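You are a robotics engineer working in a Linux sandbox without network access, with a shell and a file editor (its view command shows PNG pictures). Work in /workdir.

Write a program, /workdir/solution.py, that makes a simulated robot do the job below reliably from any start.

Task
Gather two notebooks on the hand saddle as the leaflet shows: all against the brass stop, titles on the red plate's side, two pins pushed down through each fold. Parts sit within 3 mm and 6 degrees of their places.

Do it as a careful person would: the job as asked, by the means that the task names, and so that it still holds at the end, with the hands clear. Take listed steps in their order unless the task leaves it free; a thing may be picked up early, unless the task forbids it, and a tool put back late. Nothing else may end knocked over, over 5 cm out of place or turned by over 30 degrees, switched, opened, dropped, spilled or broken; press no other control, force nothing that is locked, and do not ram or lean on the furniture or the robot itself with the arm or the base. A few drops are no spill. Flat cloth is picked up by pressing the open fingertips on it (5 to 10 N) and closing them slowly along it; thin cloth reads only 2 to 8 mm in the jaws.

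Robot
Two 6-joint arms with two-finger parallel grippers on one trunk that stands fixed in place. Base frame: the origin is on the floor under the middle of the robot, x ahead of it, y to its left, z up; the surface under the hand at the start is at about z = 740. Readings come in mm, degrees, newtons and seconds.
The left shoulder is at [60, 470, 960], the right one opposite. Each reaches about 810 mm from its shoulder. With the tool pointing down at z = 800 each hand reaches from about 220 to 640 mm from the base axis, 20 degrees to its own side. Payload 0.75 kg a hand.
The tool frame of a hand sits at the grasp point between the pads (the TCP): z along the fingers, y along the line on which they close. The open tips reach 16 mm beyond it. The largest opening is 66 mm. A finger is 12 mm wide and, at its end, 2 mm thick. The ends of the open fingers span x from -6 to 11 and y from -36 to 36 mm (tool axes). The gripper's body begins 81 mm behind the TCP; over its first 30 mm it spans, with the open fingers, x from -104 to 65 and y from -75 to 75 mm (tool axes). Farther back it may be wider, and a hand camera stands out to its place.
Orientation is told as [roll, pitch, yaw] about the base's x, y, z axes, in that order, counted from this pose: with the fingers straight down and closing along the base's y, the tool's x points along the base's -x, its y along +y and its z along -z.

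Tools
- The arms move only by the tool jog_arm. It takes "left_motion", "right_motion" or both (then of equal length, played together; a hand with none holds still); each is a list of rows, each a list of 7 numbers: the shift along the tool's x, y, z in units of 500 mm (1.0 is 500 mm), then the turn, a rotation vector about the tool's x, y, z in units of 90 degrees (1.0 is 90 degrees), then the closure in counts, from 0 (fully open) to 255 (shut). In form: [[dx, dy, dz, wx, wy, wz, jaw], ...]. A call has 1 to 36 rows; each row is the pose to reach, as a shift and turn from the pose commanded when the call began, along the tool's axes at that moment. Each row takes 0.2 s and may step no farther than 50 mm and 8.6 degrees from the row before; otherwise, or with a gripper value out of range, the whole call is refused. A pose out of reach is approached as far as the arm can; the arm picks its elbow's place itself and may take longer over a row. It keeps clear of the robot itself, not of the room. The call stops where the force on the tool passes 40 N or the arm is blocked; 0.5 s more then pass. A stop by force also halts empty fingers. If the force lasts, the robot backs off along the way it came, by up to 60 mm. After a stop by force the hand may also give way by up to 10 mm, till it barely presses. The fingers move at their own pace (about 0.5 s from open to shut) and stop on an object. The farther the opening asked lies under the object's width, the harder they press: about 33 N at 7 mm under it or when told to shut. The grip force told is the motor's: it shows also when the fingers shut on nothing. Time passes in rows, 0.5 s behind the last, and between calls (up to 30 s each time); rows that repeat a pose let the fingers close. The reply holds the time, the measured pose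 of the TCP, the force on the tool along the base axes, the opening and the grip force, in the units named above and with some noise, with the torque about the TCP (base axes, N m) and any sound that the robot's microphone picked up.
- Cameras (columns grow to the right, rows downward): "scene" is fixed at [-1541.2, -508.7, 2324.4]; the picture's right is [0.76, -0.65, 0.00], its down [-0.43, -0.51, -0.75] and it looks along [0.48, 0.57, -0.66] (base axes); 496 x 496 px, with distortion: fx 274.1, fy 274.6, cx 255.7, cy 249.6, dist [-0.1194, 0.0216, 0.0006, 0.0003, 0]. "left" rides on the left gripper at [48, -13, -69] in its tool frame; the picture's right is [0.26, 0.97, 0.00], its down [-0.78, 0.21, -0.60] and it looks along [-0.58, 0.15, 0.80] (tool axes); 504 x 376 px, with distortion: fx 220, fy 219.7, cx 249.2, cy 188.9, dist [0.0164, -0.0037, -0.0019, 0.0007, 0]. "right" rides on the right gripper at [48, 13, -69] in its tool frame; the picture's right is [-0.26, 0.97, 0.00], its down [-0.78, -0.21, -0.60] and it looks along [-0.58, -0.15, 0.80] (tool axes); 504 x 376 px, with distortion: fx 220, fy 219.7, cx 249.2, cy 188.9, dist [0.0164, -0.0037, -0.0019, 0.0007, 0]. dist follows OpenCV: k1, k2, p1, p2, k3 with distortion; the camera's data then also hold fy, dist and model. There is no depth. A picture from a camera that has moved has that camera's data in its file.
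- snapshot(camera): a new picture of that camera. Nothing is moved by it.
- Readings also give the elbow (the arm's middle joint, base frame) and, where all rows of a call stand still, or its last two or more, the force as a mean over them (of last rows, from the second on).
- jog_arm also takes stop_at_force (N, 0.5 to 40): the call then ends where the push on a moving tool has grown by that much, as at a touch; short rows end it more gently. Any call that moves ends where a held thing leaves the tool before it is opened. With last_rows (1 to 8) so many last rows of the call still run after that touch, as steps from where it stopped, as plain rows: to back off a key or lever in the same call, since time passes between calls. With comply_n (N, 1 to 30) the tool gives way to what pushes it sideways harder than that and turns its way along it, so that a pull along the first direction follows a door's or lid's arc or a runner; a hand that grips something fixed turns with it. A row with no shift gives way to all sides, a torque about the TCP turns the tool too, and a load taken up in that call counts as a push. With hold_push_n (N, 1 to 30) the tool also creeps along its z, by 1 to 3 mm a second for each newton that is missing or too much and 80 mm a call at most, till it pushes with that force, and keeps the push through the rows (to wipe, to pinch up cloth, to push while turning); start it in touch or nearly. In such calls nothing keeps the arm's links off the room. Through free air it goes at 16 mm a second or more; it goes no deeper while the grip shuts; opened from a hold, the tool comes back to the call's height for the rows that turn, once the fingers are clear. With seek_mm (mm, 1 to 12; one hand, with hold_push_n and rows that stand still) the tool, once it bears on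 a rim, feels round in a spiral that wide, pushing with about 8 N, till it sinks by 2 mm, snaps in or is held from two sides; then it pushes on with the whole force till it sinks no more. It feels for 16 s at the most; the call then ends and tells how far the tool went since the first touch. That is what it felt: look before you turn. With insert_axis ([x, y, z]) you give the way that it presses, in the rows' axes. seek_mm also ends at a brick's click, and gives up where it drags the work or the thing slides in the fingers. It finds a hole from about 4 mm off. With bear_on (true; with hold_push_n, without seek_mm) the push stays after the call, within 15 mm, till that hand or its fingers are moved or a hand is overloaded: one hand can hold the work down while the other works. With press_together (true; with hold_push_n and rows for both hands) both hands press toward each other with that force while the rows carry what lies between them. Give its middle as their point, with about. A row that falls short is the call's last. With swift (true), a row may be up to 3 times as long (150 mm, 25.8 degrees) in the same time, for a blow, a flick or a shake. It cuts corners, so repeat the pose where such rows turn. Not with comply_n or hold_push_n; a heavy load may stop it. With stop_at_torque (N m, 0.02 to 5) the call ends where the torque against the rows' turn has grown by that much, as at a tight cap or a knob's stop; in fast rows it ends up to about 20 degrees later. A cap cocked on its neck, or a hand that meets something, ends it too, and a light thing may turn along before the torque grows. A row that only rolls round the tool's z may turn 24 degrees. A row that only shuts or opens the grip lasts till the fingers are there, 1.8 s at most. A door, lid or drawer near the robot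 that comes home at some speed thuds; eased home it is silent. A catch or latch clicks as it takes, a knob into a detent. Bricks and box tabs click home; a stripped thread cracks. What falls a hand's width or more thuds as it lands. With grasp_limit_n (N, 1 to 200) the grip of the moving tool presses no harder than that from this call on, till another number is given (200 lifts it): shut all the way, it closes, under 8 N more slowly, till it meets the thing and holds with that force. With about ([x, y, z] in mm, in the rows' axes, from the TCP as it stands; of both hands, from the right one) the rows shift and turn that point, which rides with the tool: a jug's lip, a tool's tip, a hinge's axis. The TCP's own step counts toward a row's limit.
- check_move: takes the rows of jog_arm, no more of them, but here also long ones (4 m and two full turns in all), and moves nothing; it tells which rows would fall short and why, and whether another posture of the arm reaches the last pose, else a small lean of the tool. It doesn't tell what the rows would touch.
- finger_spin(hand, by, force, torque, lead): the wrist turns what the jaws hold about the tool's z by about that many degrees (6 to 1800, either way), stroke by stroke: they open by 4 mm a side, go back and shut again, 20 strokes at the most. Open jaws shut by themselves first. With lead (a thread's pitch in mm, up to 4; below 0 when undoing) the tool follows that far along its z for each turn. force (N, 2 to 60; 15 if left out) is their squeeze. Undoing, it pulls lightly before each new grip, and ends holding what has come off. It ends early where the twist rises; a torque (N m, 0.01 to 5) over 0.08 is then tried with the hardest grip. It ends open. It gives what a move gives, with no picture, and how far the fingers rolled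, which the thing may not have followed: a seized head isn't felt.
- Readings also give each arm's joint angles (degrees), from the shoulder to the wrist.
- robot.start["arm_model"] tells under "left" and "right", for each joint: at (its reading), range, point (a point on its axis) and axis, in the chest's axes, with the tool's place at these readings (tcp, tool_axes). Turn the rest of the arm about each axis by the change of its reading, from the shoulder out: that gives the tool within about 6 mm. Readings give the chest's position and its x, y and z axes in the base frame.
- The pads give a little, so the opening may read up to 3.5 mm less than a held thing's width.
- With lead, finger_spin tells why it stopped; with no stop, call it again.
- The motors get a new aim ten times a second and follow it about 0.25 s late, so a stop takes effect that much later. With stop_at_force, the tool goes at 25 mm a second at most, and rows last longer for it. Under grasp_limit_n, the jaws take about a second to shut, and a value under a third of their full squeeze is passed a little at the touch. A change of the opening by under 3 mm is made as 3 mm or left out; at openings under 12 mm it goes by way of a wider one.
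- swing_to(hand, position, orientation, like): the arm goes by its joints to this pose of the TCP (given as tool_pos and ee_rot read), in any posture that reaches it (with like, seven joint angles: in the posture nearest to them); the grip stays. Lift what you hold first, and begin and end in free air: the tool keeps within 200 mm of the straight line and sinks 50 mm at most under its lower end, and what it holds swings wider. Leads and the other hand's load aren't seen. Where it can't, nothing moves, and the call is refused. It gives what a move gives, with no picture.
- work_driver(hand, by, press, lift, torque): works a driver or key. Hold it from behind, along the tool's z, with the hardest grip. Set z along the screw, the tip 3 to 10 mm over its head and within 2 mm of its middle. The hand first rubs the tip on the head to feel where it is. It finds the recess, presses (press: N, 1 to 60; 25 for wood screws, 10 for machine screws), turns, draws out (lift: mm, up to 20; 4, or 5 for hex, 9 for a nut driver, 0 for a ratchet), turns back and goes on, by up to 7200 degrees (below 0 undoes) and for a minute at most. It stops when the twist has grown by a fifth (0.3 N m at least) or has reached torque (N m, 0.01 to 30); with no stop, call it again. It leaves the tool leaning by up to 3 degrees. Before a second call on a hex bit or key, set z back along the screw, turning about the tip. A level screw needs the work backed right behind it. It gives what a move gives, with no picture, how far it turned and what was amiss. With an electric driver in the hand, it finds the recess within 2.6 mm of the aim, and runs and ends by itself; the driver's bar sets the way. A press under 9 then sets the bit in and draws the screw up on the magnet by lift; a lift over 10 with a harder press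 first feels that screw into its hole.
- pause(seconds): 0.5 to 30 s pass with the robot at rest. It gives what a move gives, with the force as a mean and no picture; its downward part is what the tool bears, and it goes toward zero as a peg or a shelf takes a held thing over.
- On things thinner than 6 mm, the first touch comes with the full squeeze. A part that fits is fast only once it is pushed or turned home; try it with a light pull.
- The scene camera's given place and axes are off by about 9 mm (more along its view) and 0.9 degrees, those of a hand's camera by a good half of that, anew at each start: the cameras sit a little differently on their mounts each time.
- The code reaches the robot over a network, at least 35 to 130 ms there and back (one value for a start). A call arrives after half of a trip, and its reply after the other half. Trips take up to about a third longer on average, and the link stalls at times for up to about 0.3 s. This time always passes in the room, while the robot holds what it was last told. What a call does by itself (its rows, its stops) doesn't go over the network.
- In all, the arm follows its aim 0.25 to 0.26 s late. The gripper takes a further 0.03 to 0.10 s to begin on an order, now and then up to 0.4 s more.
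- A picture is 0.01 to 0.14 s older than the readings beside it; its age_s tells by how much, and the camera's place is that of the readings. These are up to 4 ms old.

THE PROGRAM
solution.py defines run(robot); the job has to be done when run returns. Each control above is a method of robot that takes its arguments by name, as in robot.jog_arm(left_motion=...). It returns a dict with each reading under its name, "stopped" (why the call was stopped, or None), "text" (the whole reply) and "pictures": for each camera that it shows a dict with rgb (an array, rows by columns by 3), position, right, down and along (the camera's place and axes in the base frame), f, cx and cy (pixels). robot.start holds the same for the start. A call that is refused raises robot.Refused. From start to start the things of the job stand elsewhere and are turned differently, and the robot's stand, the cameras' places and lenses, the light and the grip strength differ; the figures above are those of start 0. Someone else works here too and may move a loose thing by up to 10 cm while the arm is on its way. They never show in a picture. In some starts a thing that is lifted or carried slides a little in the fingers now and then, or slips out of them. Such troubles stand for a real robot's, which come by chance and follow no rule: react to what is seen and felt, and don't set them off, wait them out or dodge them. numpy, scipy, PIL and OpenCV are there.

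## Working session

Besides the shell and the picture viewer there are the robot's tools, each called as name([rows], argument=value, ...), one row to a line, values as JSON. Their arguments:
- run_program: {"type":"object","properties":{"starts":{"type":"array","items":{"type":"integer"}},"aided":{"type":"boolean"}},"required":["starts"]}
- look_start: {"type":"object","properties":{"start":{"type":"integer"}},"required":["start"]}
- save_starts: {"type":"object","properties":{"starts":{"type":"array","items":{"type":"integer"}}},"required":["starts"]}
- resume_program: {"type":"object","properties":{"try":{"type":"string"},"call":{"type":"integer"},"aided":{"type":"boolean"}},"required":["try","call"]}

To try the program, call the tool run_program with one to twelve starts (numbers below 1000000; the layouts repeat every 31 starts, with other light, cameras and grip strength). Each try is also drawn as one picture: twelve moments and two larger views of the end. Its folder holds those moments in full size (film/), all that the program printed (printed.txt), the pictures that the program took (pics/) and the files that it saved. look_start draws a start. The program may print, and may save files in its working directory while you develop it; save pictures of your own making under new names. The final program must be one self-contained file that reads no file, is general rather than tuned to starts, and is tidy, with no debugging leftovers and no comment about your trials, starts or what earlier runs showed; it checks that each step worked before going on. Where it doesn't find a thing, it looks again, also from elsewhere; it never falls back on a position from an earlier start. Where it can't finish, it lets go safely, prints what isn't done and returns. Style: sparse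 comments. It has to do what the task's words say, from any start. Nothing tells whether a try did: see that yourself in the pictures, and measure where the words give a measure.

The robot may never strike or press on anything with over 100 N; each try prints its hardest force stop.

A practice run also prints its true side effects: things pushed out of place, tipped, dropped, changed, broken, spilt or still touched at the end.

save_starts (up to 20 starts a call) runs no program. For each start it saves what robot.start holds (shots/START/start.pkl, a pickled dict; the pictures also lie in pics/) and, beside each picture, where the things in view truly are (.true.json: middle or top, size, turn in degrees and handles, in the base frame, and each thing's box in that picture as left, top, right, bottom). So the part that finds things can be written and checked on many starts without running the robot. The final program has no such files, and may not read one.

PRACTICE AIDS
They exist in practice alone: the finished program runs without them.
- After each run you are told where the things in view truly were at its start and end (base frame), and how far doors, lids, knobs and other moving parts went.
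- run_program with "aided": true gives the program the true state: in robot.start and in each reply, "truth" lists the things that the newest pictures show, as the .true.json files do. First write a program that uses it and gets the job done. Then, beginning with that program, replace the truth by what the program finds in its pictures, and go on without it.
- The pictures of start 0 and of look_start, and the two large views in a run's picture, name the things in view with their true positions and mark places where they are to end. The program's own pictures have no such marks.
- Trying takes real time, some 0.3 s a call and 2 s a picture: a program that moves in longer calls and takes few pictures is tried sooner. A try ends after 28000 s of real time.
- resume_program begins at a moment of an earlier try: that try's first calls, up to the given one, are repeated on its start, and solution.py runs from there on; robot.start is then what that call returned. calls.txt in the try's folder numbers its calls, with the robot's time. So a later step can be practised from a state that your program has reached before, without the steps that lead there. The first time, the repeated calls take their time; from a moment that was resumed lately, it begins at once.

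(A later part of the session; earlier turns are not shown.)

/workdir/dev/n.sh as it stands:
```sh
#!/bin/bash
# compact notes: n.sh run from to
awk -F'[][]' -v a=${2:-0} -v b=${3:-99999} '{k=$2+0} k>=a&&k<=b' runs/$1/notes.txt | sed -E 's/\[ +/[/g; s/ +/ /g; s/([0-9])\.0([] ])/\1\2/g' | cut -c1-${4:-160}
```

run_program(starts=[94,105,107,109,110,111,112,113,115,116], aided=true)

```text
start 94: the program ran to its end; ended at 1302 s after 814 calls; force stops 0; side effects: none; picture: runs/047_start94/film.png
truly, at the start (base frame, mm): gathering saddle middle [541.0, 4.0, 824.0], turned 105.0 degrees; white folded section middle [312.0, 288.0, 795.0], turned -80.0 degrees; white folded section middle [603.0, -272.0, 788.0], turned 71.0 degrees; yellow folded section middle [286.0, -140.0, 788.0], turned -92.0 degrees; yellow folded section middle [613.0, 280.0, 788.0], turned 70.0 degrees; blue folded section middle [441.0, 286.0, 795.0], turned -90.0 degrees; blue folded section middle [323.0, -347.0, 795.0], turned -54.0 degrees; teal folded cover middle [344.0, 112.0, 795.0], turned 9.0 degrees; purple folded cover middle [441.0, -312.0, 795.0], turned 88.0 degrees; red register pin middle [314.0, 21.0, 782.0], turned -90.0 degrees; red register pin middle [314.0, -29.0, 782.0], turned -90.0 degrees; red register pin middle [369.0, 21.0, 782.0], turned -90.0 degrees; red register pin middle [369.0, -29.0, 782.0], turned -90.0 degrees; gathering board middle [440.0, -4.0, 757.0], turned -90.0 degrees
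truly, at the end (base frame, mm): gathering saddle middle [541.0, 4.0, 824.0], turned 105.0 degrees; white folded section middle [522.0, 75.0, 836.0], turned -75.0 degrees; white folded section middle [561.0, -68.0, 836.0], turned 105.0 degrees; yellow folded section middle [561.0, -68.0, 840.0], turned 105.0 degrees; yellow folded section middle [522.0, 76.0, 840.0], turned 105.0 degrees; blue folded section middle [522.0, 76.0, 844.0], turned -75.0 degrees; blue folded section middle [561.0, -68.0, 844.0], turned -75.0 degrees; teal folded cover middle [561.0, -68.0, 848.0], turned 105.0 degrees; purple folded cover middle [522.0, 76.0, 848.0], turned 105.0 degrees; red register pin middle [551.0, -34.0, 879.0], turned -125.0 degrees; red register pin middle [530.0, 42.0, 879.0], turned -67.0 degrees; red register pin middle [569.0, -101.0, 879.0], turned -114.0 degrees; address label middle [519.0, 655.0, 816.0], turned -90.0 degrees; brown mailer right inner wall middle [404.0, 694.0, 741.0], turned to -0.0 degrees (shut 90.0, open 0.0)
truly, parts that move: brown mailer right inner wall turns from 90 (shut) to 0 (open) degrees: -0 at the start, -0 to -0 on the way, -0 at the end; brown mailer right outer wall turns from 90 (shut) to 0 (open) degrees: -0 at the start, -0 to -0 on the way, -0 at the end; brown mailer right wall top turns from 90 (shut) to 0 (open) degrees: -0 at the start, -0 to -0 on the way, -0 at the end; brown mailer right back ear turns from 90 (shut) to 0 (open) degrees: 0 at the start, 0 to 0 on the way, 0 at the end; brown mailer right lid wing turns from 90 (shut) to 0 (open) degrees: 0 at the start, 0 to 0 on the way, 0 at the end
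GOOD 8 bad

start 105: the program ran to its end; ended at 1036 s after 758 calls; force stops 0; side effects: none; picture: runs/047_start105/film.png
truly, at the start (base frame, mm): gathering saddle middle [511.0, 60.0, 824.0], turned -89.0 degrees; white folded section middle [328.0, 403.0, 795.0], turned 135.0 degrees; white folded section middle [576.0, -210.0, 795.0], turned 18.0 degrees; yellow folded section middle [351.0, -68.0, 795.0], turned -153.0 degrees; yellow folded section middle [579.0, 435.0, 795.0], turned 178.0 degrees; blue folded section middle [556.0, 322.0, 795.0], turned -17.0 degrees; blue folded section middle [336.0, -331.0, 795.0], turned -79.0 degrees; teal folded cover middle [331.0, 249.0, 795.0], turned -155.0 degrees; purple folded cover middle [455.0, -231.0, 795.0], turned -89.0 degrees; red register pin middle [324.0, 81.0, 782.0], turned -89.0 degrees; red register pin middle [325.0, 31.0, 782.0], turned -89.0 degrees; red register pin middle [379.0, 82.0, 782.0], turned -89.0 degrees; red register pin middle [380.0, 32.0, 782.0], turned -89.0 degrees; gathering board middle [451.0, 59.0, 757.0], turned -89.0 degrees
truly, at the end (base frame, mm): gathering saddle middle [511.0, 60.0, 824.0], turned -89.0 degrees; white folded section middle [510.0, 135.0, 836.0], turned 91.0 degrees; white folded section middle [512.0, -14.0, 836.0], turned 91.0 degrees; yellow folded section middle [512.0, -14.0, 840.0], turned -89.0 degrees; yellow folded section middle [510.0, 135.0, 840.0], turned 91.0 degrees; blue folded section middle [510.0, 134.0, 844.0], turned -89.0 degrees; blue folded section middle [512.0, -14.0, 844.0], turned 91.0 degrees; teal folded cover middle [510.0, 134.0, 848.0], turned -89.0 degrees; purple folded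 cover middle [512.0, -14.0, 848.0], turned -89.0 degrees; red register pin middle [510.0, 100.0, 879.0], turned -59.0 degrees; red register pin middle [513.0, -49.0, 879.0], turned -109.0 degrees; red register pin middle [510.0, 169.0, 879.0], turned -84.0 degrees; red register pin middle [512.0, 21.0, 879.0], turned -87.0 degrees; address label middle [519.0, 705.0, 816.0], turned -90.0 degrees
truly, parts that move: brown mailer right inner wall turns from 90 (shut) to 0 (open) degrees: -0 at the start, -0 to -0 on the way, -0 at the end; brown mailer right outer wall turns from 90 (shut) to 0 (open) degrees: -0 at the start, -0 to -0 on the way, -0 at the end; brown mailer right back ear turns from 90 (shut) to 0 (open) degrees: 0 at the start, 0 to 0 on the way, 0 at the end; brown mailer right lid wing turns from 90 (shut) to 0 (open) degrees: 0 at the start, 0 to 0 on the way, 0 at the end; brown mailer front wall turns from 90 (shut) to 0 (open) degrees: 0 at the start, 0 to 0 on the way, 0 at the end
GOOD 12 bad

start 107: the program ran to its end; ended at 398 s after 258 calls; force stops 1, the hardest at 40 N; side effects: none; picture: runs/047_start107/film.png
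truly, at the start (base frame, mm): gathering saddle middle [646.0, 137.0, 824.0], turned -96.0 degrees; white folded section middle [456.0, 427.0, 795.0], turned -91.0 degrees; white folded section middle [674.0, -274.0, 795.0], turned -49.0 degrees; yellow folded section middle [451.0, -43.0, 795.0], turned -91.0 degrees; yellow folded section middle [679.0, 430.0, 795.0], turned -95.0 degrees; blue folded section middle [561.0, 396.0, 795.0], turned -91.0 degrees; blue folded section middle [431.0, -268.0, 795.0], turned 121.0 degrees; teal folded cover middle [450.0, 235.0, 795.0], turned -71.0 degrees; purple folded cover middle [555.0, -184.0, 795.0], turned -91.0 degrees; red register pin middle [432.0, 131.0, 782.0], turned -91.0 degrees; red register pin middle [432.0, 81.0, 782.0], turned -91.0 degrees; red register pin middle [487.0, 130.0, 782.0], turned -91.0 degrees; red register pin middle [487.0, 80.0, 782.0], turned -91.0 degrees; gathering board middle [558.0, 106.0, 757.0], turned -91.0 degrees
truly, at the end (base frame, mm): gathering saddle middle [646.0, 137.0, 824.0], turned -96.0 degrees; white folded section middle [456.0, 427.0, 795.0], turned -91.0 degrees; white folded section middle [639.0, 59.0, 854.0], turned 84.0 degrees; yellow folded section middle [451.0, -43.0, 795.0], turned -91.0 degrees; yellow folded section middle [679.0, 430.0, 795.0], turned -95.0 degrees; blue folded section middle [561.0, 396.0, 795.0], turned -91.0 degrees; blue folded section middle [431.0, -268.0, 795.0], turned 122.0 degrees; teal folded cover middle [450.0, 235.0, 795.0], turned -71.0 degrees; purple folded cover middle [555.0, -184.0, 795.0], turned -91.0 degrees; red register pin middle [432.0, 131.0, 782.0], turned -91.0 degrees; red register pin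 middle [432.0, 81.0, 782.0], turned -91.0 degrees; red register pin middle [487.0, 130.0, 782.0], turned -91.0 degrees; red register pin middle [487.0, 80.0, 782.0], turned -91.0 degrees
Not done, as the white section cannot be reached. Still to place: white section, white section, yellow section, yellow section, blue section, blue section, teal cover, purple cover, red pin, red pin, red pin, red pin
GOOD 0 bad white[-269 -219   43]a5 white[ 78   1 102]a14 yellow[ 199 -175   43]a5 yellow[-295    2   43]a1

start 109: the program ran to its end; ended at 873 s after 595 calls; force stops 0; side effects: none; picture: runs/047_start109/film.png
truly, at the start (base frame, mm): gathering saddle middle [500.0, 7.0, 824.0], turned -92.0 degrees; white folded section middle [344.0, 331.0, 795.0], turned -92.0 degrees; white folded section middle [602.0, -234.0, 788.0], turned 86.0 degrees; yellow folded section middle [331.0, -139.0, 795.0], turned -92.0 degrees; yellow folded section middle [616.0, 267.0, 788.0], turned -80.0 degrees; blue folded section middle [488.0, 347.0, 795.0], turned -123.0 degrees; blue folded section middle [311.0, -399.0, 795.0], turned 57.0 degrees; teal folded cover middle [325.0, 148.0, 795.0], turned -16.0 degrees; purple folded cover middle [453.0, -333.0, 795.0], turned 65.0 degrees; red register pin middle [314.0, 36.0, 782.0], turned -92.0 degrees; red register pin middle [313.0, -14.0, 782.0], turned -92.0 degrees; red register pin middle [369.0, 34.0, 782.0], turned -92.0 degrees; red register pin middle [368.0, -16.0, 782.0], turned -92.0 degrees; gathering board middle [440.0, 8.0, 757.0], turned -92.0 degrees
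truly, at the end (base frame, mm): gathering saddle middle [500.0, 7.0, 824.0], turned -92.0 degrees; white folded section middle [502.0, 81.0, 836.0], turned -92.0 degrees; white folded section middle [498.0, -67.0, 836.0], turned 88.0 degrees; yellow folded section middle [498.0, -67.0, 840.0], turned -92.0 degrees; yellow folded section middle [502.0, 81.0, 840.0], turned -92.0 degrees; blue folded section middle [502.0, 81.0, 844.0], turned -92.0 degrees; blue folded section middle [498.0, -67.0, 844.0], turned -92.0 degrees; teal folded cover middle [502.0, 81.0, 848.0], turned -92.0 degrees; purple folded cover middle [498.0, -67.0, 848.0], turned -92.0 degrees; red register pin middle [499.0, -32.0, 879.0], turned -104.0 degrees; red register pin middle [501.0, 46.0, 879.0], turned -73.0 degrees; red register pin middle [503.0, 115.0, 879.0], turned -84.0 degrees; red register pin middle [497.0, -102.0, 879.0], turned -113.0 degrees; address label middle [519.0, 705.0, 816.0], turned -90.0 degrees
truly, parts that move: brown mailer right inner wall turns from 90 (shut) to 0 (open) degrees: -0 at the start, -0 to -0 on the way, -0 at the end; brown mailer right outer wall turns from 90 (shut) to 0 (open) degrees: -0 at the start, -0 to -0 on the way, -0 at the end; brown mailer right front ear turns from 90 (shut) to 0 (open) degrees: -0 at the start, -0 to -0 on the way, -0 at the end; brown mailer right back ear turns from 90 (shut) to 0 (open) degrees: 0 at the start, 0 to 0 on the way, 0 at the end; brown mailer right lid wing turns from 90 (shut) to 0 (open) degrees: 0 at the start, 0 to 0 on the way, 0 at the end
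GOOD 11 bad

start 110: the program ran to its end; ended at 821 s after 555 calls; force stops 0; side effects: none; picture: runs/047_start110/film.png
truly, at the start (base frame, mm): gathering saddle middle [596.0, 67.0, 824.0], turned -87.0 degrees; white folded section middle [314.0, 260.0, 788.0], turned -81.0 degrees; white folded section middle [602.0, -293.0, 795.0], turned -102.0 degrees; yellow folded section middle [367.0, -144.0, 795.0], turned -176.0 degrees; yellow folded section middle [595.0, 411.0, 795.0], turned 7.0 degrees; blue folded section middle [456.0, 351.0, 795.0], turned 99.0 degrees; blue folded section middle [359.0, -317.0, 795.0], turned 112.0 degrees; teal folded cover middle [460.0, 186.0, 795.0], turned -98.0 degrees; purple folded cover middle [489.0, -261.0, 795.0], turned -87.0 degrees; red register pin middle [348.0, 46.0, 782.0], turned -87.0 degrees; red register pin middle [350.0, -4.0, 782.0], turned -87.0 degrees; red register pin middle [403.0, 49.0, 782.0], turned -87.0 degrees; red register pin middle [405.0, -1.0, 782.0], turned -87.0 degrees; gathering board middle [475.0, 29.0, 757.0], turned -87.0 degrees
truly, at the end (base frame, mm): gathering saddle middle [596.0, 67.0, 824.0], turned -87.0 degrees; white folded section middle [592.0, 141.0, 836.0], turned -87.0 degrees; white folded section middle [600.0, -7.0, 836.0], turned -87.0 degrees; yellow folded section middle [600.0, -7.0, 840.0], turned -87.0 degrees; yellow folded section middle [592.0, 141.0, 840.0], turned 93.0 degrees; blue folded section middle [592.0, 141.0, 844.0], turned 93.0 degrees; blue folded section middle [600.0, -7.0, 844.0], turned 93.0 degrees; teal folded cover middle [592.0, 141.0, 848.0], turned -87.0 degrees; purple folded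 cover middle [600.0, -8.0, 848.0], turned -87.0 degrees; red register pin middle [598.0, 27.0, 879.0], turned -73.0 degrees; red register pin middle [595.0, 107.0, 879.0], turned -83.0 degrees; red register pin middle [591.0, 176.0, 879.0], turned -68.0 degrees; red register pin middle [602.0, -42.0, 879.0], turned -74.0 degrees; address label middle [519.0, 705.0, 816.0], turned -90.0 degrees
truly, parts that move: brown mailer right inner wall turns from 90 (shut) to 0 (open) degrees: -0 at the start, -0 to -0 on the way, -0 at the end; brown mailer right lid wing turns from 90 (shut) to 0 (open) degrees: 0 at the start, 0 to 0 on the way, 0 at the end; brown mailer right wall top turns from 90 (shut) to 0 (open) degrees: -0 at the start, -0 to -0 on the way, -0 at the end; brown mailer right back ear turns from 90 (shut) to 0 (open) degrees: 0 at the start, 0 to 0 on the way, 0 at the end; brown mailer right outer wall turns from 90 (shut) to 0 (open) degrees: -0 at the start, -0 to -0 on the way, -0 at the end; brown mailer right front ear turns from 90 (shut) to 0 (open) degrees: -0 at the start, -0 to -0 on the way, -0 at the end
GOOD 12 bad

start 111: the program ran to its end; ended at 1133 s after 666 calls; force stops 0; side effects: none; picture: runs/047_start111/film.png
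truly, at the start (base frame, mm): gathering saddle middle [568.0, 19.0, 824.0], turned 118.0 degrees; white folded section middle [386.0, 357.0, 795.0], turned -91.0 degrees; white folded section middle [634.0, -250.0, 788.0], turned 79.0 degrees; yellow folded section middle [378.0, -113.0, 795.0], turned -91.0 degrees; yellow folded section middle [625.0, 304.0, 795.0], turned 58.0 degrees; blue folded section middle [490.0, 325.0, 795.0], turned -91.0 degrees; blue folded section middle [375.0, -283.0, 795.0], turned -91.0 degrees; teal folded cover middle [369.0, 191.0, 795.0], turned -100.0 degrees; purple folded cover middle [476.0, -367.0, 795.0], turned 87.0 degrees; red register pin middle [360.0, 61.0, 782.0], turned -91.0 degrees; red register pin middle [359.0, 11.0, 782.0], turned -91.0 degrees; red register pin middle [415.0, 60.0, 782.0], turned -91.0 degrees; red register pin middle [414.0, 10.0, 782.0], turned -91.0 degrees; gathering board middle [486.0, 35.0, 757.0], turned -91.0 degrees
truly, at the end (base frame, mm): gathering saddle middle [569.0, 19.0, 824.0], turned 118.0 degrees; white folded section middle [534.0, 85.0, 836.0], turned -62.0 degrees; white folded section middle [603.0, -48.0, 836.0], turned 118.0 degrees; yellow folded section middle [603.0, -48.0, 840.0], turned -62.0 degrees; yellow folded section middle [534.0, 85.0, 840.0], turned 118.0 degrees; blue folded section middle [534.0, 85.0, 844.0], turned -62.0 degrees; blue folded section middle [603.0, -48.0, 844.0], turned 118.0 degrees; teal folded cover middle [603.0, -48.0, 848.0], turned 118.0 degrees; purple folded cover middle [534.0, 85.0, 848.0], turned 118.0 degrees; red register pin middle [550.0, 54.0, 879.0], turned -106.0 degrees; red register pin middle [587.0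, -17.0, 879.0], turned -93.0 degrees; red register pin middle [620.0, -79.0, 879.0], turned -83.0 degrees; address label middle [569.0, 655.0, 816.0], turned -90.0 degrees
truly, parts that move: brown mailer right inner wall turns from 90 (shut) to 0 (open) degrees: -0 at the start, -0 to -0 on the way, -0 at the end; brown mailer right outer wall turns from 90 (shut) to 0 (open) degrees: -0 at the start, -0 to -0 on the way, -0 at the end; brown mailer right front ear turns from 90 (shut) to 0 (open) degrees: -0 at the start, -0 to -0 on the way, -0 at the end; brown mailer right back ear turns from 90 (shut) to 0 (open) degrees: 0 at the start, 0 to 0 on the way, 0 at the end; brown mailer right lid wing turns from 90 (shut) to 0 (open) degrees: 0 at the start, 0 to 0 on the way, 0 at the end
GOOD 10 bad

start 112: the program ran to its end; ended at 879 s after 514 calls; force stops 1, the hardest at 40 N; side effects: none; picture: runs/047_start112/film.png
truly, at the start (base frame, mm): gathering saddle middle [487.0, 83.0, 824.0], turned 94.0 degrees; white folded section middle [324.0, 402.0, 795.0], turned -65.0 degrees; white folded section middle [617.0, -272.0, 793.0], turned 54.0 degrees; yellow folded section middle [328.0, -75.0, 795.0], turned -100.0 degrees; yellow folded section middle [553.0, 333.0, 795.0], turned -91.0 degrees; blue folded section middle [448.0, 334.0, 795.0], turned -91.0 degrees; blue folded section middle [315.0, -246.0, 795.0], turned 64.0 degrees; teal folded cover middle [358.0, 170.0, 795.0], turned -104.0 degrees; purple folded cover middle [470.0, -328.0, 795.0], turned 75.0 degrees; red register pin middle [319.0, 69.0, 782.0], turned -91.0 degrees; red register pin middle [318.0, 19.0, 782.0], turned -91.0 degrees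; red register pin middle [374.0, 69.0, 782.0], turned -91.0 degrees; red register pin middle [373.0, 19.0, 782.0], turned -91.0 degrees; gathering board middle [444.0, 44.0, 757.0], turned -91.0 degrees
truly, at the end (base frame, mm): gathering saddle middle [487.0, 82.0, 824.0], turned 94.0 degrees; white folded section middle [482.0, 156.0, 836.0], turned -86.0 degrees; white folded section middle [491.0, 9.0, 836.0], turned 94.0 degrees; yellow folded section middle [491.0, 8.0, 840.0], turned -86.0 degrees; yellow folded section middle [482.0, 156.0, 840.0], turned -86.0 degrees; blue folded section middle [482.0, 156.0, 844.0], turned -86.0 degrees; blue folded section middle [491.0, 8.0, 844.0], turned -86.0 degrees; teal folded cover middle [371.0, 163.0, 795.0], turned -97.0 degrees; purple folded cover middle [482.0, 156.0, 848.0], turned 94.0 degrees; red register pin middle [319.0, 69.0, 782.0], turned -91.0 degrees; red register pin middle [318.0, 19.0, 782.0], turned -91.0 degrees; red register pin middle [374.0, 69.0, 782.0], turned -91.0 degrees; red register pin middle [373.0, 19.0, 782.0], turned -91.0 degrees; address label middle [519.0, 705.0, 816.0], turned -90.0 degrees
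truly, parts that move: brown mailer right inner wall turns from 90 (shut) to 0 (open) degrees: -0 at the start, -0 to -0 on the way, -0 at the end; brown mailer right outer wall turns from 90 (shut) to 0 (open) degrees: -0 at the start, -0 to -0 on the way, -0 at the end; brown mailer front wall turns from 90 (shut) to 0 (open) degrees: 0 at the start, 0 to 0 on the way, 0 at the end
Not done, as the left arm was stopped on its way. Still to place: teal cover, red pin, red pin, red pin, red pin
GOOD 7 bad teal[ 89 110  43]a169 red[ -5 114  30]a4 red[-55 118  30]a4

start 113: the program ran to its end; ended at 834 s after 560 calls; force stops 0; side effects: none; picture: runs/047_start113/film.png
truly, at the start (base frame, mm): gathering saddle middle [501.0, 8.0, 824.0], turned -92.0 degrees; white folded section middle [350.0, 334.0, 795.0], turned -92.0 degrees; white folded section middle [570.0, -374.0, 795.0], turned -16.0 degrees; yellow folded section middle [330.0, -135.0, 795.0], turned -92.0 degrees; yellow folded section middle [569.0, 374.0, 795.0], turned -68.0 degrees; blue folded section middle [454.0, 300.0, 795.0], turned -92.0 degrees; blue folded section middle [302.0, -370.0, 795.0], turned 105.0 degrees; teal folded cover middle [320.0, 153.0, 795.0], turned -80.0 degrees; purple folded cover middle [429.0, -279.0, 795.0], turned -92.0 degrees; red register pin middle [317.0, 40.0, 782.0], turned -92.0 degrees; red register pin middle [314.0, -10.0, 782.0], turned -92.0 degrees; red register pin middle [371.0, 37.0, 782.0], turned -92.0 degrees; red register pin middle [369.0, -13.0, 782.0], turned -92.0 degrees; gathering board middle [441.0, 10.0, 757.0], turned -92.0 degrees
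truly, at the end (base frame, mm): gathering saddle middle [502.0, 8.0, 824.0], turned -92.0 degrees; white folded section middle [505.0, 82.0, 836.0], turned -92.0 degrees; white folded section middle [498.0, -66.0, 836.0], turned -92.0 degrees; yellow folded section middle [498.0, -66.0, 840.0], turned -92.0 degrees; yellow folded section middle [505.0, 82.0, 840.0], turned -92.0 degrees; blue folded section middle [505.0, 82.0, 844.0], turned -92.0 degrees; blue folded section middle [498.0, -66.0, 844.0], turned 88.0 degrees; teal folded cover middle [505.0, 82.0, 848.0], turned -92.0 degrees; purple folded cover middle [498.0, -66.0, 848.0], turned -92.0 degrees; red register pin middle [500.0, -31.0, 879.0], turned -105.0 degrees; red register pin middle [504.0, 47.0, 879.0], turned -74.0 degrees; red register pin middle [507.0, 117.0, 879.0], turned -86.0 degrees; red register pin middle [497.0, -101.0, 879.0], turned -115.0 degrees; address label middle [519.0, 705.0, 816.0], turned -90.0 degrees
truly, parts that move: brown mailer right inner wall turns from 90 (shut) to 0 (open) degrees: -0 at the start, -0 to -0 on the way, -0 at the end; brown mailer right wall top turns from 90 (shut) to 0 (open) degrees: -0 at the start, -0 to -0 on the way, -0 at the end; brown mailer right outer wall turns from 90 (shut) to 0 (open) degrees: -0 at the start, -0 to -0 on the way, -0 at the end; brown mailer right front ear turns from 90 (shut) to 0 (open) degrees: -0 at the start, -0 to -0 on the way, -0 at the end; brown mailer right back ear turns from 90 (shut) to 0 (open) degrees: 0 at the start, 0 to 0 on the way, 0 at the end
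GOOD 11 bad

start 115: the program ran to its end; ended at 910 s after 619 calls; force stops 1, the hardest at 40 N; side effects: none; picture: runs/047_start115/film.png
truly, at the start (base frame, mm): gathering saddle middle [511.0, 68.0, 824.0], turned -89.0 degrees; white folded section middle [334.0, 435.0, 795.0], turned -92.0 degrees; white folded section middle [589.0, -226.0, 795.0], turned -48.0 degrees; yellow folded section middle [332.0, -82.0, 795.0], turned 68.0 degrees; yellow folded section middle [590.0, 366.0, 795.0], turned -157.0 degrees; blue folded section middle [434.0, 446.0, 795.0], turned 83.0 degrees; blue folded section middle [361.0, -275.0, 795.0], turned 76.0 degrees; teal folded cover middle [349.0, 207.0, 795.0], turned 107.0 degrees; purple folded cover middle [456.0, -223.0, 795.0], turned -89.0 degrees; red register pin middle [325.0, 89.0, 782.0], turned -89.0 degrees; red register pin middle [326.0, 39.0, 782.0], turned -89.0 degrees; red register pin middle [380.0, 89.0, 782.0], turned -89.0 degrees; red register pin middle [380.0, 39.0, 782.0], turned -89.0 degrees; gathering board middle [451.0, 67.0, 757.0], turned -89.0 degrees
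truly, at the end (base frame, mm): gathering saddle middle [511.0, 68.0, 824.0], turned -89.0 degrees; white folded section middle [510.0, 142.0, 836.0], turned -89.0 degrees; white folded section middle [512.0, -6.0, 836.0], turned -89.0 degrees; yellow folded section middle [512.0, -6.0, 840.0], turned 91.0 degrees; yellow folded section middle [510.0, 142.0, 840.0], turned 91.0 degrees; blue folded section middle [510.0, 142.0, 844.0], turned -89.0 degrees; blue folded section middle [512.0, -6.0, 844.0], turned 91.0 degrees; teal folded cover middle [510.0, 142.0, 848.0], turned -89.0 degrees; purple folded cover middle [512.0, -6.0, 848.0], turned -89.0 degrees; red register pin middle [514.0, -41.0, 879.0], turned -115.0 degrees; red register pin middle [511.0, 106.0, 879.0], turned -68.0 degrees; red register pin middle [510.0, 176.0, 879.0], turned -69.0 degrees; red register pin middle [512.0, 29.0, 879.0], turned -76.0 degrees; address label middle [519.0, 705.0, 816.0], turned -90.0 degrees
truly, parts that move: brown mailer right inner wall turns from 90 (shut) to 0 (open) degrees: -0 at the start, -0 to -0 on the way, -0 at the end; brown mailer right outer wall turns from 90 (shut) to 0 (open) degrees: -0 at the start, -0 to -0 on the way, -0 at the end; brown mailer right front ear turns from 90 (shut) to 0 (open) degrees: -0 at the start, -0 to -0 on the way, -0 at the end; brown mailer right back ear turns from 90 (shut) to 0 (open) degrees: 0 at the start, 0 to 0 on the way, 0 at the end; brown mailer right lid wing turns from 90 (shut) to 0 (open) degrees: 0 at the start, 0 to 0 on the way, 0 at the end
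GOOD 11 bad

start 116: the program ran to its end; ended at 1148 s after 761 calls; force stops 1, the hardest at 40 N; side effects: none; picture: runs/047_start116/film.png
truly, at the start (base frame, mm): gathering saddle middle [567.0, 68.0, 824.0], turned -86.0 degrees; white folded section middle [338.0, 384.0, 788.0], turned 89.0 degrees; white folded section middle [609.0, -180.0, 795.0], turned -86.0 degrees; yellow folded section middle [413.0, -93.0, 795.0], turned -86.0 degrees; yellow folded section middle [633.0, 311.0, 795.0], turned -156.0 degrees; blue folded section middle [517.0, 438.0, 795.0], turned -23.0 degrees; blue folded section middle [425.0, -263.0, 795.0], turned -86.0 degrees; teal folded cover middle [376.0, 196.0, 795.0], turned 140.0 degrees; purple folded cover middle [528.0, -226.0, 795.0], turned -86.0 degrees; red register pin middle [380.0, 79.0, 782.0], turned -86.0 degrees; red register pin middle [383.0, 29.0, 782.0], turned -86.0 degrees; red register pin middle [435.0, 82.0, 782.0], turned -86.0 degrees; gathering board middle [507.0, 64.0, 757.0], turned -86.0 degrees
truly, at the end (base frame, mm): gathering saddle middle [567.0, 68.0, 824.0], turned -86.0 degrees; white folded section middle [562.0, 142.0, 836.0], turned 94.0 degrees; white folded section middle [573.0, -6.0, 836.0], turned -86.0 degrees; yellow folded section middle [573.0, -6.0, 840.0], turned -86.0 degrees; yellow folded section middle [562.0, 142.0, 840.0], turned 94.0 degrees; blue folded section middle [562.0, 142.0, 844.0], turned -86.0 degrees; blue folded section middle [573.0, -6.0, 844.0], turned -86.0 degrees; teal folded cover middle [562.0, 142.0, 848.0], turned -86.0 degrees; purple folded cover middle [573.0, -6.0, 848.0], turned -86.0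 degrees; red register pin middle [570.0, 29.0, 879.0], turned -104.0 degrees; red register pin middle [565.0, 107.0, 879.0], turned -70.0 degrees; red register pin middle [560.0, 177.0, 879.0], turned -62.0 degrees; red register pin middle [576.0, -40.0, 879.0], turned -77.0 degrees
truly, parts that move: brown mailer right inner wall turns from 90 (shut) to 0 (open) degrees: -0 at the start, -0 to -0 on the way, -0 at the end; brown mailer right front ear turns from 90 (shut) to 0 (open) degrees: -0 at the start, -0 to -0 on the way, -0 at the end; brown mailer right outer wall turns from 90 (shut) to 0 (open) degrees: -0 at the start, -0 to -0 on the way, -0 at the end; brown mailer right back ear turns from 90 (shut) to 0 (open) degrees: 0 at the start, 0 to 0 on the way, 0 at the end; brown mailer front wall turns from 90 (shut) to 0 (open) degrees: 0 at the start, 0 to 0 on the way, 0 at the end; brown mailer right lid wing turns from 90 (shut) to 0 (open) degrees: 0 at the start, 0 to 0 on the way, 0 at the end
GOOD 11 bad
```

```bash
cd /workdir; python3 dev/s.py 047; grep -c resync runs/047*/notes.txt
```

```text
047_start94 $|37 wR1 ov8 !48 white section has shifted in fingers!$$$|110 wR1s|145 wL2ss|187 yL*20>.... LEFT218...... LEFT265.........|334 yL2s|377 yR*7>.|394 yR4s|428 bR2 pass10s|461 bL1s|503 pR4>|521 pL3s|556 tL*6>..|579 tR3 pass7 ~5s|614 PL0|660 PR1|706 PL0|769 PR0 END814 cpu191 :: GOOD 8 bad
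047_start105 |19 wR*4>...|46 wR1s|80 wL*5>.|97 wL2 ~3ss|136 yL2 ~20s|172 yR*5>..|191 yR2 ~9s|226 bR2 ~19s|258 bL1 ~18s|294 tL1 ~16s|333 pR1s|367 PL1|422 PL0|481 PR0|525 PL0 MISS MISS MISS MISS MISS END758 cpu104 :: GOOD 12 bad
047_start107 $|37 wR*27>........ LEFT99....|128 wR4 pass9s STOP161 ov-7 !182 white section is not where it was!$|203 wN*inf !203 white section cannot be reached!$|221 wN*inf !221 white section cannot be reached!$|239 wN*inf !239 white section cannot be reached!$|257 wN*inf !257 white section cannot be reached! END258 cpu68 :: n, blue section, blue section, teal cover, purple cover, red pin, red pin, red pin, red pin / GOOD 0 bad white[-269 -219   43]a5 white[ 78   1 102]a14 yellow[ 199 -175   43]a5 yellow[-295    2   43]a1
047_start109 |19 wR2s|51 wL2ss|93 yL*8>.|112 yL4s|146 yR*4>.|162 yR2 ~5s|195 bR2 ~20s|227 bL3 ~6s|265 tL*4>.....|304 tL2 ~5s|337 pR2> pass48|355 pR1 ~21s|391 PR0|435 PL0|467 PR0|508 PL0 END595 cpu84 :: GOOD 11 bad
047_start110 |19 wR2s|58 wL2ss|97 yL*5>..|117 yL1s|152 yR*5>..|177 yR3s|213 bR2 pass35s|248 bL2s|282 tL1s|314 pR2s|348 PL4|392 PL1|443 PR2|485 PL0 MISS END555 cpu77 :: GOOD 12 bad
047_start111 |19 wR8s !45 white section is not where it was!$s|86 wL2 ~3ss|132 yL*6>. LEFT146 !147 yellow section was stopped on its way!$$|188 yL2 ~3ss|226 yR*11>.|242 yR8s|279 bR9 ~5(18.3/18.6)s|312 bL2 ~3s|348 pR3>|367 pL2s|400 tL10>|418 tR9 ~6(24.2/24.4)s|452 PL1|537 PR2|584 PL0|620 PR2 END666 cpu148 :: GOOD 10 bad
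047_start112 |19 wR2 ~4s|55 wL3 ~8s STOP86s|95 yL2 ~3s|132 yR*4>..|152 yR1 ~8s|184 bR2 ~13s|217 bL1s|251 pR3> pass15|268 pL2 ~7s|301 tL4> pass6 ASTRAY !314 left arm was stopped on its way!$|342 tL3> pass6 ASTRAY !355 left arm was stopped on its way!$$|399 tL3> !409 teal cover has shifted in fingers!$|436 tL3> pass6 ASTRAY !449 left arm was stopped on its way!$$|493 tL3> pass6 ASTRAY !506 left arm was stopped on its way! END514 cpu127 :: Not done, as the left arm was stopped on its way. Still to place: teal cover, red pin, red pin, red pin, red pin / GOOD 7 bad teal[ 89 110  43]a169 red[ -5 114  30]a4 red[-55 118  30]a4
047_start113 |19 wR*5>.|37 wR2 pass12 ~4s|74 wL2 ~4ss|115 yL*4>.|133 yL2 ~3s|167 yR*5>.|183 yR2s|216 bR2 pass10 ~5s|251 bL1 ~3s|284 tL2s|318 pR1s|352 PR0|382 PL0|449 PR0|494 PL0 END560 cpu88 :: GOOD 11 bad
047_start115 |19 wR*4>...|46 wR2s STOP76|82 wL2ss|120 yL4 ~9s|157 yR4 ~3s|194 bR2 pass22 ov31s|227 bL2 ~12s|261 tL2>|280 tL1 ~5s|320 pR1s|355 PL1|423 PL0|516 PR0|579 PL0 END619 cpu65 :: GOOD 11 bad
047_start116 |19 wR*5>..|42 wR2s STOP73 !91 white section is not where it was!$|112 wR*25...s|159 wL2ss !214 white section is not where it was!$|237 wN*inf !237 white section cannot be reached!$|255 wR*20>.|272 wR2(28.2/26.2)s|313 yL*4>.|329 yL1 ~3s|362 yR*5>.|379 yR2s|414 bR2s|447 bL2 ~3s|480 tL5>|497 tL2 ~3s|528 pR1 ov43 !531 purple cover is not where it was!$|554 pR2 pass31ss|592 PL2|640 PL0|684 PR1|721 PL0 END761 cpu110 :: GOOD 11 bad
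runs/047_start105/notes.txt:2
runs/047_start107/notes.txt:0
runs/047_start109/notes.txt:4
runs/047_start110/notes.txt:4
runs/047_start111/notes.txt:0
runs/047_start112/notes.txt:1
runs/047_start113/notes.txt:1
runs/047_start115/notes.txt:2
runs/047_start116/notes.txt:1
runs/047_start94/notes.txt:0
```

```bash
cd /workdir; dev/n.sh 047_start107 128 205 220; echo; dev/n.sh 047_start112 70 96 220; echo; dev/n.sh 047_start115 60 83 220; echo; dev/n.sh 047_start116 55 160 220
```

```text
[128] set white sup0.97/33 S0.56/48 est[391.4 47.3 43.3] rpy[0.1 0.1 -17.5] true[391.8 51.2 43] y-17 t0
[128] plan white section 1 right 4.5 True LEAF along40 across-20 off65 cam-1 [16 0 -0 106 6.9 73]
[128] passage 8.6 905 38
[130] pick white sup0.96/56 S0.00/0 est[392 47.6 43.1] rpy[-0.2 0.6 -17.5] true[391.8 51.2 43] y-17 t0
[132] pick white sup0.97/64 S0.00/0 est[392.8 47.2 43.2] rpy[-0.1 -0.2 -17.4] true[391.8 51.2 43] y-17 t0
[134] pick white sup0.99/67 S0.00/0 est[390.9 47.9 43.4] rpy[-0.3 -0.5 -17.3] true[391.8 51.2 43] y-17 t0
[139] leaf 0.3
[142] held white sup0.98/60 S0.00/0 est[391.9 49.2 94.3] rpy[0.1 -0.3 -17.1] true[391.7 52.2 93] y-17 t0 hand[60.7 -19.2 47] F[1.5 1.3 -5.1] o0.3
[144] held white sup1.00/60 S0.82/91 est[102 -4.6 188.6] rpy[15.9 -0 -0] true[102.9 -3.3 187] y0 t16 hand[61.6 -19.2 46.3] F[-10.6 -7.1 -1.1] o0.3
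[144] saddle 91 0.82
[146] held white sup1.00/60 S0.78/88 est[104.5 -2.9 151.7] rpy[16.2 0.1 -0] true[105.8 -2 151] y1 t16 hand[61.8 -19 45.3] F[1 1.5 2.5] o0.3
[148] held white sup1.00/60 S0.82/83 est[105.5 -3.2 129.6] rpy[16.2 -0.1 -0.2] true[106.8 -1.8 129] y0 t16 hand[61.8 -18.7 45.6] F[-2.2 -1.3 1.7] o0.3
[152] left white sup0.98/53 S0.85/91 est[96.7 -0.1 84] rpy[0 -0 -0.1] true[96.4 1.1 84] y0 t0
[152] slide plan white section right 2.4 along16 across-53 off74 cam-1
[154] pick white sup0.87/38 S0.00/0 est[94.3 0.1 84] rpy[-0.1 -0 -0] true[93.4 0.8 84] y0 t0
[156] pick white sup0.96/67 S0.62/13 est[92.4 0.1 84.1] rpy[-0.1 -0 0] true[93.4 0.8 84] y0 t0
[157] z1 -3.7 16.2 [-5.3 -7 1.3]
[158] pick white sup0.97/67 S1.00/8 est[90 0 84] rpy[-0 -0 0] true[90.4 0.5 84] y0 t0
[160] z0 -0.4
[161] STOPPED stopped in row 6 (right hand): the force on the tool passed its limit at 40 N (the readings are from after the stop); the commanded pose is now the measured one
[162] z1 0.1 12.2 [2.6 2.9 -0.5]
[165] OVERSHOOT -7.056371624420947
[165] pick white sup0.90/30 S0.86/14 est[79.2 -0 84] rpy[0 -0 -0] true[79.3 1.3 84] y0 t0
[165] pushed 2.3 reached 12.2 gap 5.2
[167] pick white sup0.98/50 S0.93/56 est[79.2 0 84] rpy[-0 -0 0] true[79.3 1.3 84] y0 t0
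[167] z0 -0.6
[171] z1 5 0.2 [5.5 6.3 -0.8]
[174] pick white sup0.93/29 S0.92/38 est[76.3 0.1 84] rpy[-0.1 -0 0] true[77.3 1.1 84] y0 t0
[174] pushed 1.3 reached 0.2 gap 2.3
[176] pick white sup1.00/46 S0.93/58 est[76.2 0.1 84] rpy[-0.1 -0 0] true[76.3 1 84] y0 t0
[176] z0 -0.5
[179] z1 5.1 0.5 [1.6 0.8 -0.4]
[182] pick white sup0.44/45 S0.76/38 est[84.7 -0 84] rpy[0 0.1 0.1] true[78.3 1.2 102] y0 t14
[182] TROUBLE the white section is not where it was
[203] survey [2.5, 2.5, 2.5] [1.3, 1.7, 1.4, 1.6, 1.6, 1.5, 1.7, 1.6, 1.6, 1.4, 1.4, 1.3, 1.3]
[203] plan white section 1 None inf True SPINE None
[203] TROUBLE the white section cannot be reached

[71] held white sup0.94/64 S0.78/79 est[104.4 -1.5 147.5] rpy[-7.7 0.3 -0.3] true[104.1 -2.3 148] y-1 t8 hand[52 -11.3 46.5] F[1.1 -0.7 2.3] o0.4
[73] odd teal0.04/23
[73] held white sup0.95/64 S0.89/80 est[104.3 -2.2 118.1] rpy[-7.5 0.2 -0.2] true[104 -3.3 118] y-1 t8 hand[51.7 -11.8 46.6] F[-0.1 -0.1 1.4] o0.4
[77] odd teal0.15/20
[77] left white sup1.00/47 S0.87/78 est[107.7 -0.1 84] rpy[-0.2 0 0] true[106.2 -0.4 84] y0 t0
[77] slide plan white section left 0.6 along-25 across-11 off-72 cam+1
[79] pick white sup0.98/52 S0.81/52 est[99.7 0.1 84] rpy[-0 -0 0.1] true[98.2 -0.9 84] y0 t0
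[81] pick white sup0.91/68 S0.70/60 est[96.7 0.2 84] rpy[-0 -0 0.1] true[95.2 -0.6 84] y0 t0
[82] z1 -2.9 14.6 [-5.2 2.2 0.6]
[83] pick white sup0.94/67 S0.77/79 est[88.7 0.2 84] rpy[0.1 -0 0] true[88.2 -0.2 84] y0 t0
[85] z0 0.1
[86] STOPPED stopped in row 6 (left hand): the force on the tool passed its limit at 40 N (the readings are from after the stop); the commanded pose is now the measured one
[87] z1 3.3 6 [2.1 -1 -0.9]
[90] pick white sup1.00/54 S0.83/101 est[74.1 0.1 84] rpy[0 0 0.1] true[75.2 -0.2 84] y0 t0
[90] pushed 2.3 reached 6 gap 0.1
[91] slide plan white section right 0.6 along-25 across11 off-72 cam+1
[94] pick white sup1.00/56 S0.95/104 est[-74.1 0.1 84] rpy[0.1 0 -0.1] true[-74.1 1.2 84] y0 t0
[95] plan yellow section 1 left 2.1 True LEAF along32 across20 off65 cam-1 [8 0 -0 106 3.5 64.2]

[60] saddle 121 0.68
[62] held white sup1.00/60 S0.88/43 est[104.7 1.7 142.6] rpy[1 -0 -0.3] true[106 1.1 142] y0 t1 hand[60.9 -10.5 46.6] F[2 0.1 1.9] o0.5
[64] held white sup1.00/60 S0.90/67 est[104.8 1.4 107.2] rpy[1.1 0.3 -0.2] true[106 1.1 107] y0 t1 hand[61.1 -10.1 46.5] F[2 1.1 3.1] o0.5
[68] left white sup0.96/54 S0.82/110 est[102.2 0 84] rpy[0 -0 -0] true[102 0.2 84] y0 t0
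[68] slide plan white section right 0.6 along25 across-11 off72 cam-1
[70] pick white sup0.98/62 S0.70/70 est[97.5 -0 84] rpy[0 -0.1 -0.1] true[98 0.3 84] y0 t0
[72] pick white sup0.99/84 S0.71/76 est[97.5 0.2 84] rpy[-0.1 -0.1 -0.1] true[98 0.3 84] y0 t0
[73] z1 -2.1 15.8 [-8.6 -5.5 0.2]
[74] pick white sup1.00/80 S0.72/94 est[89.6 0 84] rpy[-0.1 -0 -0] true[91 0.4 84] y0 t0
[75] z0 0.1
[76] STOPPED stopped in row 6 (right hand): the force on the tool passed its limit at 40 N (the readings are from after the stop); the commanded pose is now the measured one
[78] z1 4.9 -0.7 [4.1 3 -1.1]
[81] pick white sup1.00/63 S0.93/121 est[73.4 0 84] rpy[-0.1 -0 -0.1] true[74 -0.3 84] y0 t0
[81] pushed 2.3 reached -0.7 gap -0.5
[82] plan white section -1 left 1.7 True LEAF along40 across20 off65 cam-1 [0 0 180 -106 0 48]

[55] held white sup0.98/61 S0.50/12 est[105 -1.2 188.8] rpy[-0 -0.2 0.3] true[105.2 -1.3 189] y0 t0 hand[59.4 -15.5 44.5] F[-11.5 -5.2 -0.9] o0.4
[55] saddle 12 0.5
[56] saddle 111 0.85
[58] held white sup0.98/61 S0.83/46 est[105 2.6 141.7] rpy[0.2 -0.4 -0.2] true[105.4 1.7 141] y0 t1 hand[59 -16.5 45] F[1.9 -0.1 3.2] o0.4
[60] held white sup0.98/62 S0.88/58 est[106.2 1.7 106.6] rpy[0.4 -0.2 -0.6] true[106.4 1.6 107] y-1 t1 hand[59.6 -15.3 44.5] F[2.7 -0.1 3.4] o0.4
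[64] left white sup0.96/52 S0.78/103 est[102.7 0 84] rpy[0.1 -0 -0] true[101.2 -0.1 84] y0 t0
[64] slide plan white section right 0.2 along23 across-22 off73 cam-1
[66] pick white sup0.94/47 S0.86/29 est[96.3 0.2 84] rpy[-0.1 -0.1 -0] true[96.3 0.3 84] y0 t0
[68] pick white sup0.93/69 S0.87/46 est[96 0.1 84] rpy[-0 -0.1 -0] true[96.3 0.3 84] y0 t0
[69] z1 -3.8 16.3 [-9.1 -5.7 0.5]
[70] pick white sup0.95/65 S0.93/54 est[90.7 0.1 84] rpy[-0.1 -0 -0] true[91.3 0.6 84] y0 t0
[72] z0 0.0
[73] STOPPED stopped in row 6 (right hand): the force on the tool passed its limit at 40 N (the readings are from after the stop); the commanded pose is now the measured one
[74] z1 1 7.6 [0.1 0.5 -1]
[77] pick white sup0.84/45 S0.92/74 est[77.8 0.1 84] rpy[-0.1 -0 0] true[78.2 0.5 84] y0 t0
[77] pushed 2.3 reached 7.6 gap 3.9
[79] pick white sup1.00/59 S0.97/91 est[77.8 0.1 84] rpy[-0.1 -0 -0] true[78.2 0.5 84] y0 t0
[83] z0 -0.3
[88] z1 0.4 0.2 [1 -0.1 -0.3]
[91] pick white sup0.40/53 S0.82/77 est[84.8 0.4 84] rpy[-0.4 -0 0.1] true[79.2 0.5 102] y0 t14
[91] TROUBLE the white section is not where it was
[112] survey [2.5, 2.5, 2.5] [1.4, 1.6, 1.5, 1.6, 1.5, 1.6, 1.6, 1.6, 1.6, 1.5, 1.5, 1.5, 1.5]
[112] plan white section 1 right 25.1 True SPINE along60 across-4 off-2 cam-1 [6 0 -0 116 9 41.5]
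[114] odd steel0.42/206 white0.32/25 yellow0.11/28 blue0.10/21 teal0.09/23
[114] pick white sup1.00/49 S0.42/206 est[76.9 7.4 116.9] rpy[2 15.2 0.7] true[79.2 0.5 102] y0 t14
[116] pick white sup1.00/72 S0.81/171 est[79.4 0.3 102] rpy[-0.2 14.2 0] true[79.2 0.5 102] y0 t14
[118] pick white sup0.98/88 S0.83/126 est[79.4 0.3 101.6] rpy[-0.2 14.3 0] true[79.2 0.5 102] y0 t14
[120] pinch 0 0.5:2.9
[122] pick white sup1.00/40 S0.87/78 est[79.7 0.3 101.5] rpy[-0.2 14.3 0] true[80.2 0.4 102] y0 t14
[127] pinch -0.7 1.1:3.0
[129] pick white sup1.00/36 S0.84/80 est[80.9 0.3 101.3] rpy[-0.3 14.4 0] true[81.2 0.3 101] y0 t14
[133] pinch -0.7 -0.1:3.8
[134] lifted 3.8
[134] glide False
[136] held white sup1.00/32 S0.62/8 est[81.2 0.3 150.2] rpy[0.7 13.5 0.4] true[81.2 0.3 150] y0 t14 hand[-37.6 -2.7 34.8] F[5.9 3 -4.2] o3.8
[138] held white sup1.00/32 S0.74/35 est[116.7 3.1 193.2] rpy[3.1 -0.1 -0.1] true[116.5 2.9 192] y0 t3 hand[-38.7 -3.1 35.8] F[7.7 3.1 -2.5] o3.8
[138] saddle 35 0.74
[140] held white sup0.97/32 S0.82/100 est[116.1 3.5 137.5] rpy[3.2 -0.1 -0] true[115.6 3.9 137] y0 t3 hand[-38 -2.4 35.9] F[1.8 0.5 2.8] o3.8
[142] held white sup1.00/32 S0.74/135 est[116.4 2.6 99] rpy[2.8 -0.1 0] true[116.5 2.9 98] y0 t3 hand[-38.7 -3 35.8] F[-1 -0.8 2] o3.8
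[146] left white sup1.00/62 S0.86/213 est[112.3 0 84] rpy[-0 0 -0] true[112.3 0.2 84] y0 t0
[146] slide plan white section right 0.2 along23 across-22 off73 cam-1
[148] pick white sup0.90/48 S0.53/15 est[112.6 -0 84] rpy[0 0 -0] true[112.3 0.2 84] y0 t0
[150] pick white sup0.89/71 S0.62/13 est[112.8 0.1 84] rpy[-0 0.1 -0.1] true[112.3 0.2 84] y0 t0
[151] z1 -2.8 14.4 [-10.2 -6.1 0.3]
[152] pick white sup0.97/64 S0.92/62 est[88.3 0 84] rpy[-0 0 -0] true[88.2 -0.2 84] y0 t0
[154] z0 -0.1
[155] z1 1.6 0.2 [6.6 4.7 0.3]
[158] pick white sup1.00/42 S0.96/76 est[73.6 0.1 84] rpy[-0.1 0 -0] true[74.2 -0.2 84] y0 t0
[158] pushed 2.3 reached 0.2 gap -0.4
[159] plan white section -1 left 1.8 True LEAF along40 across20 off65 cam-1 [-0 0 180 -106 0 48]
```

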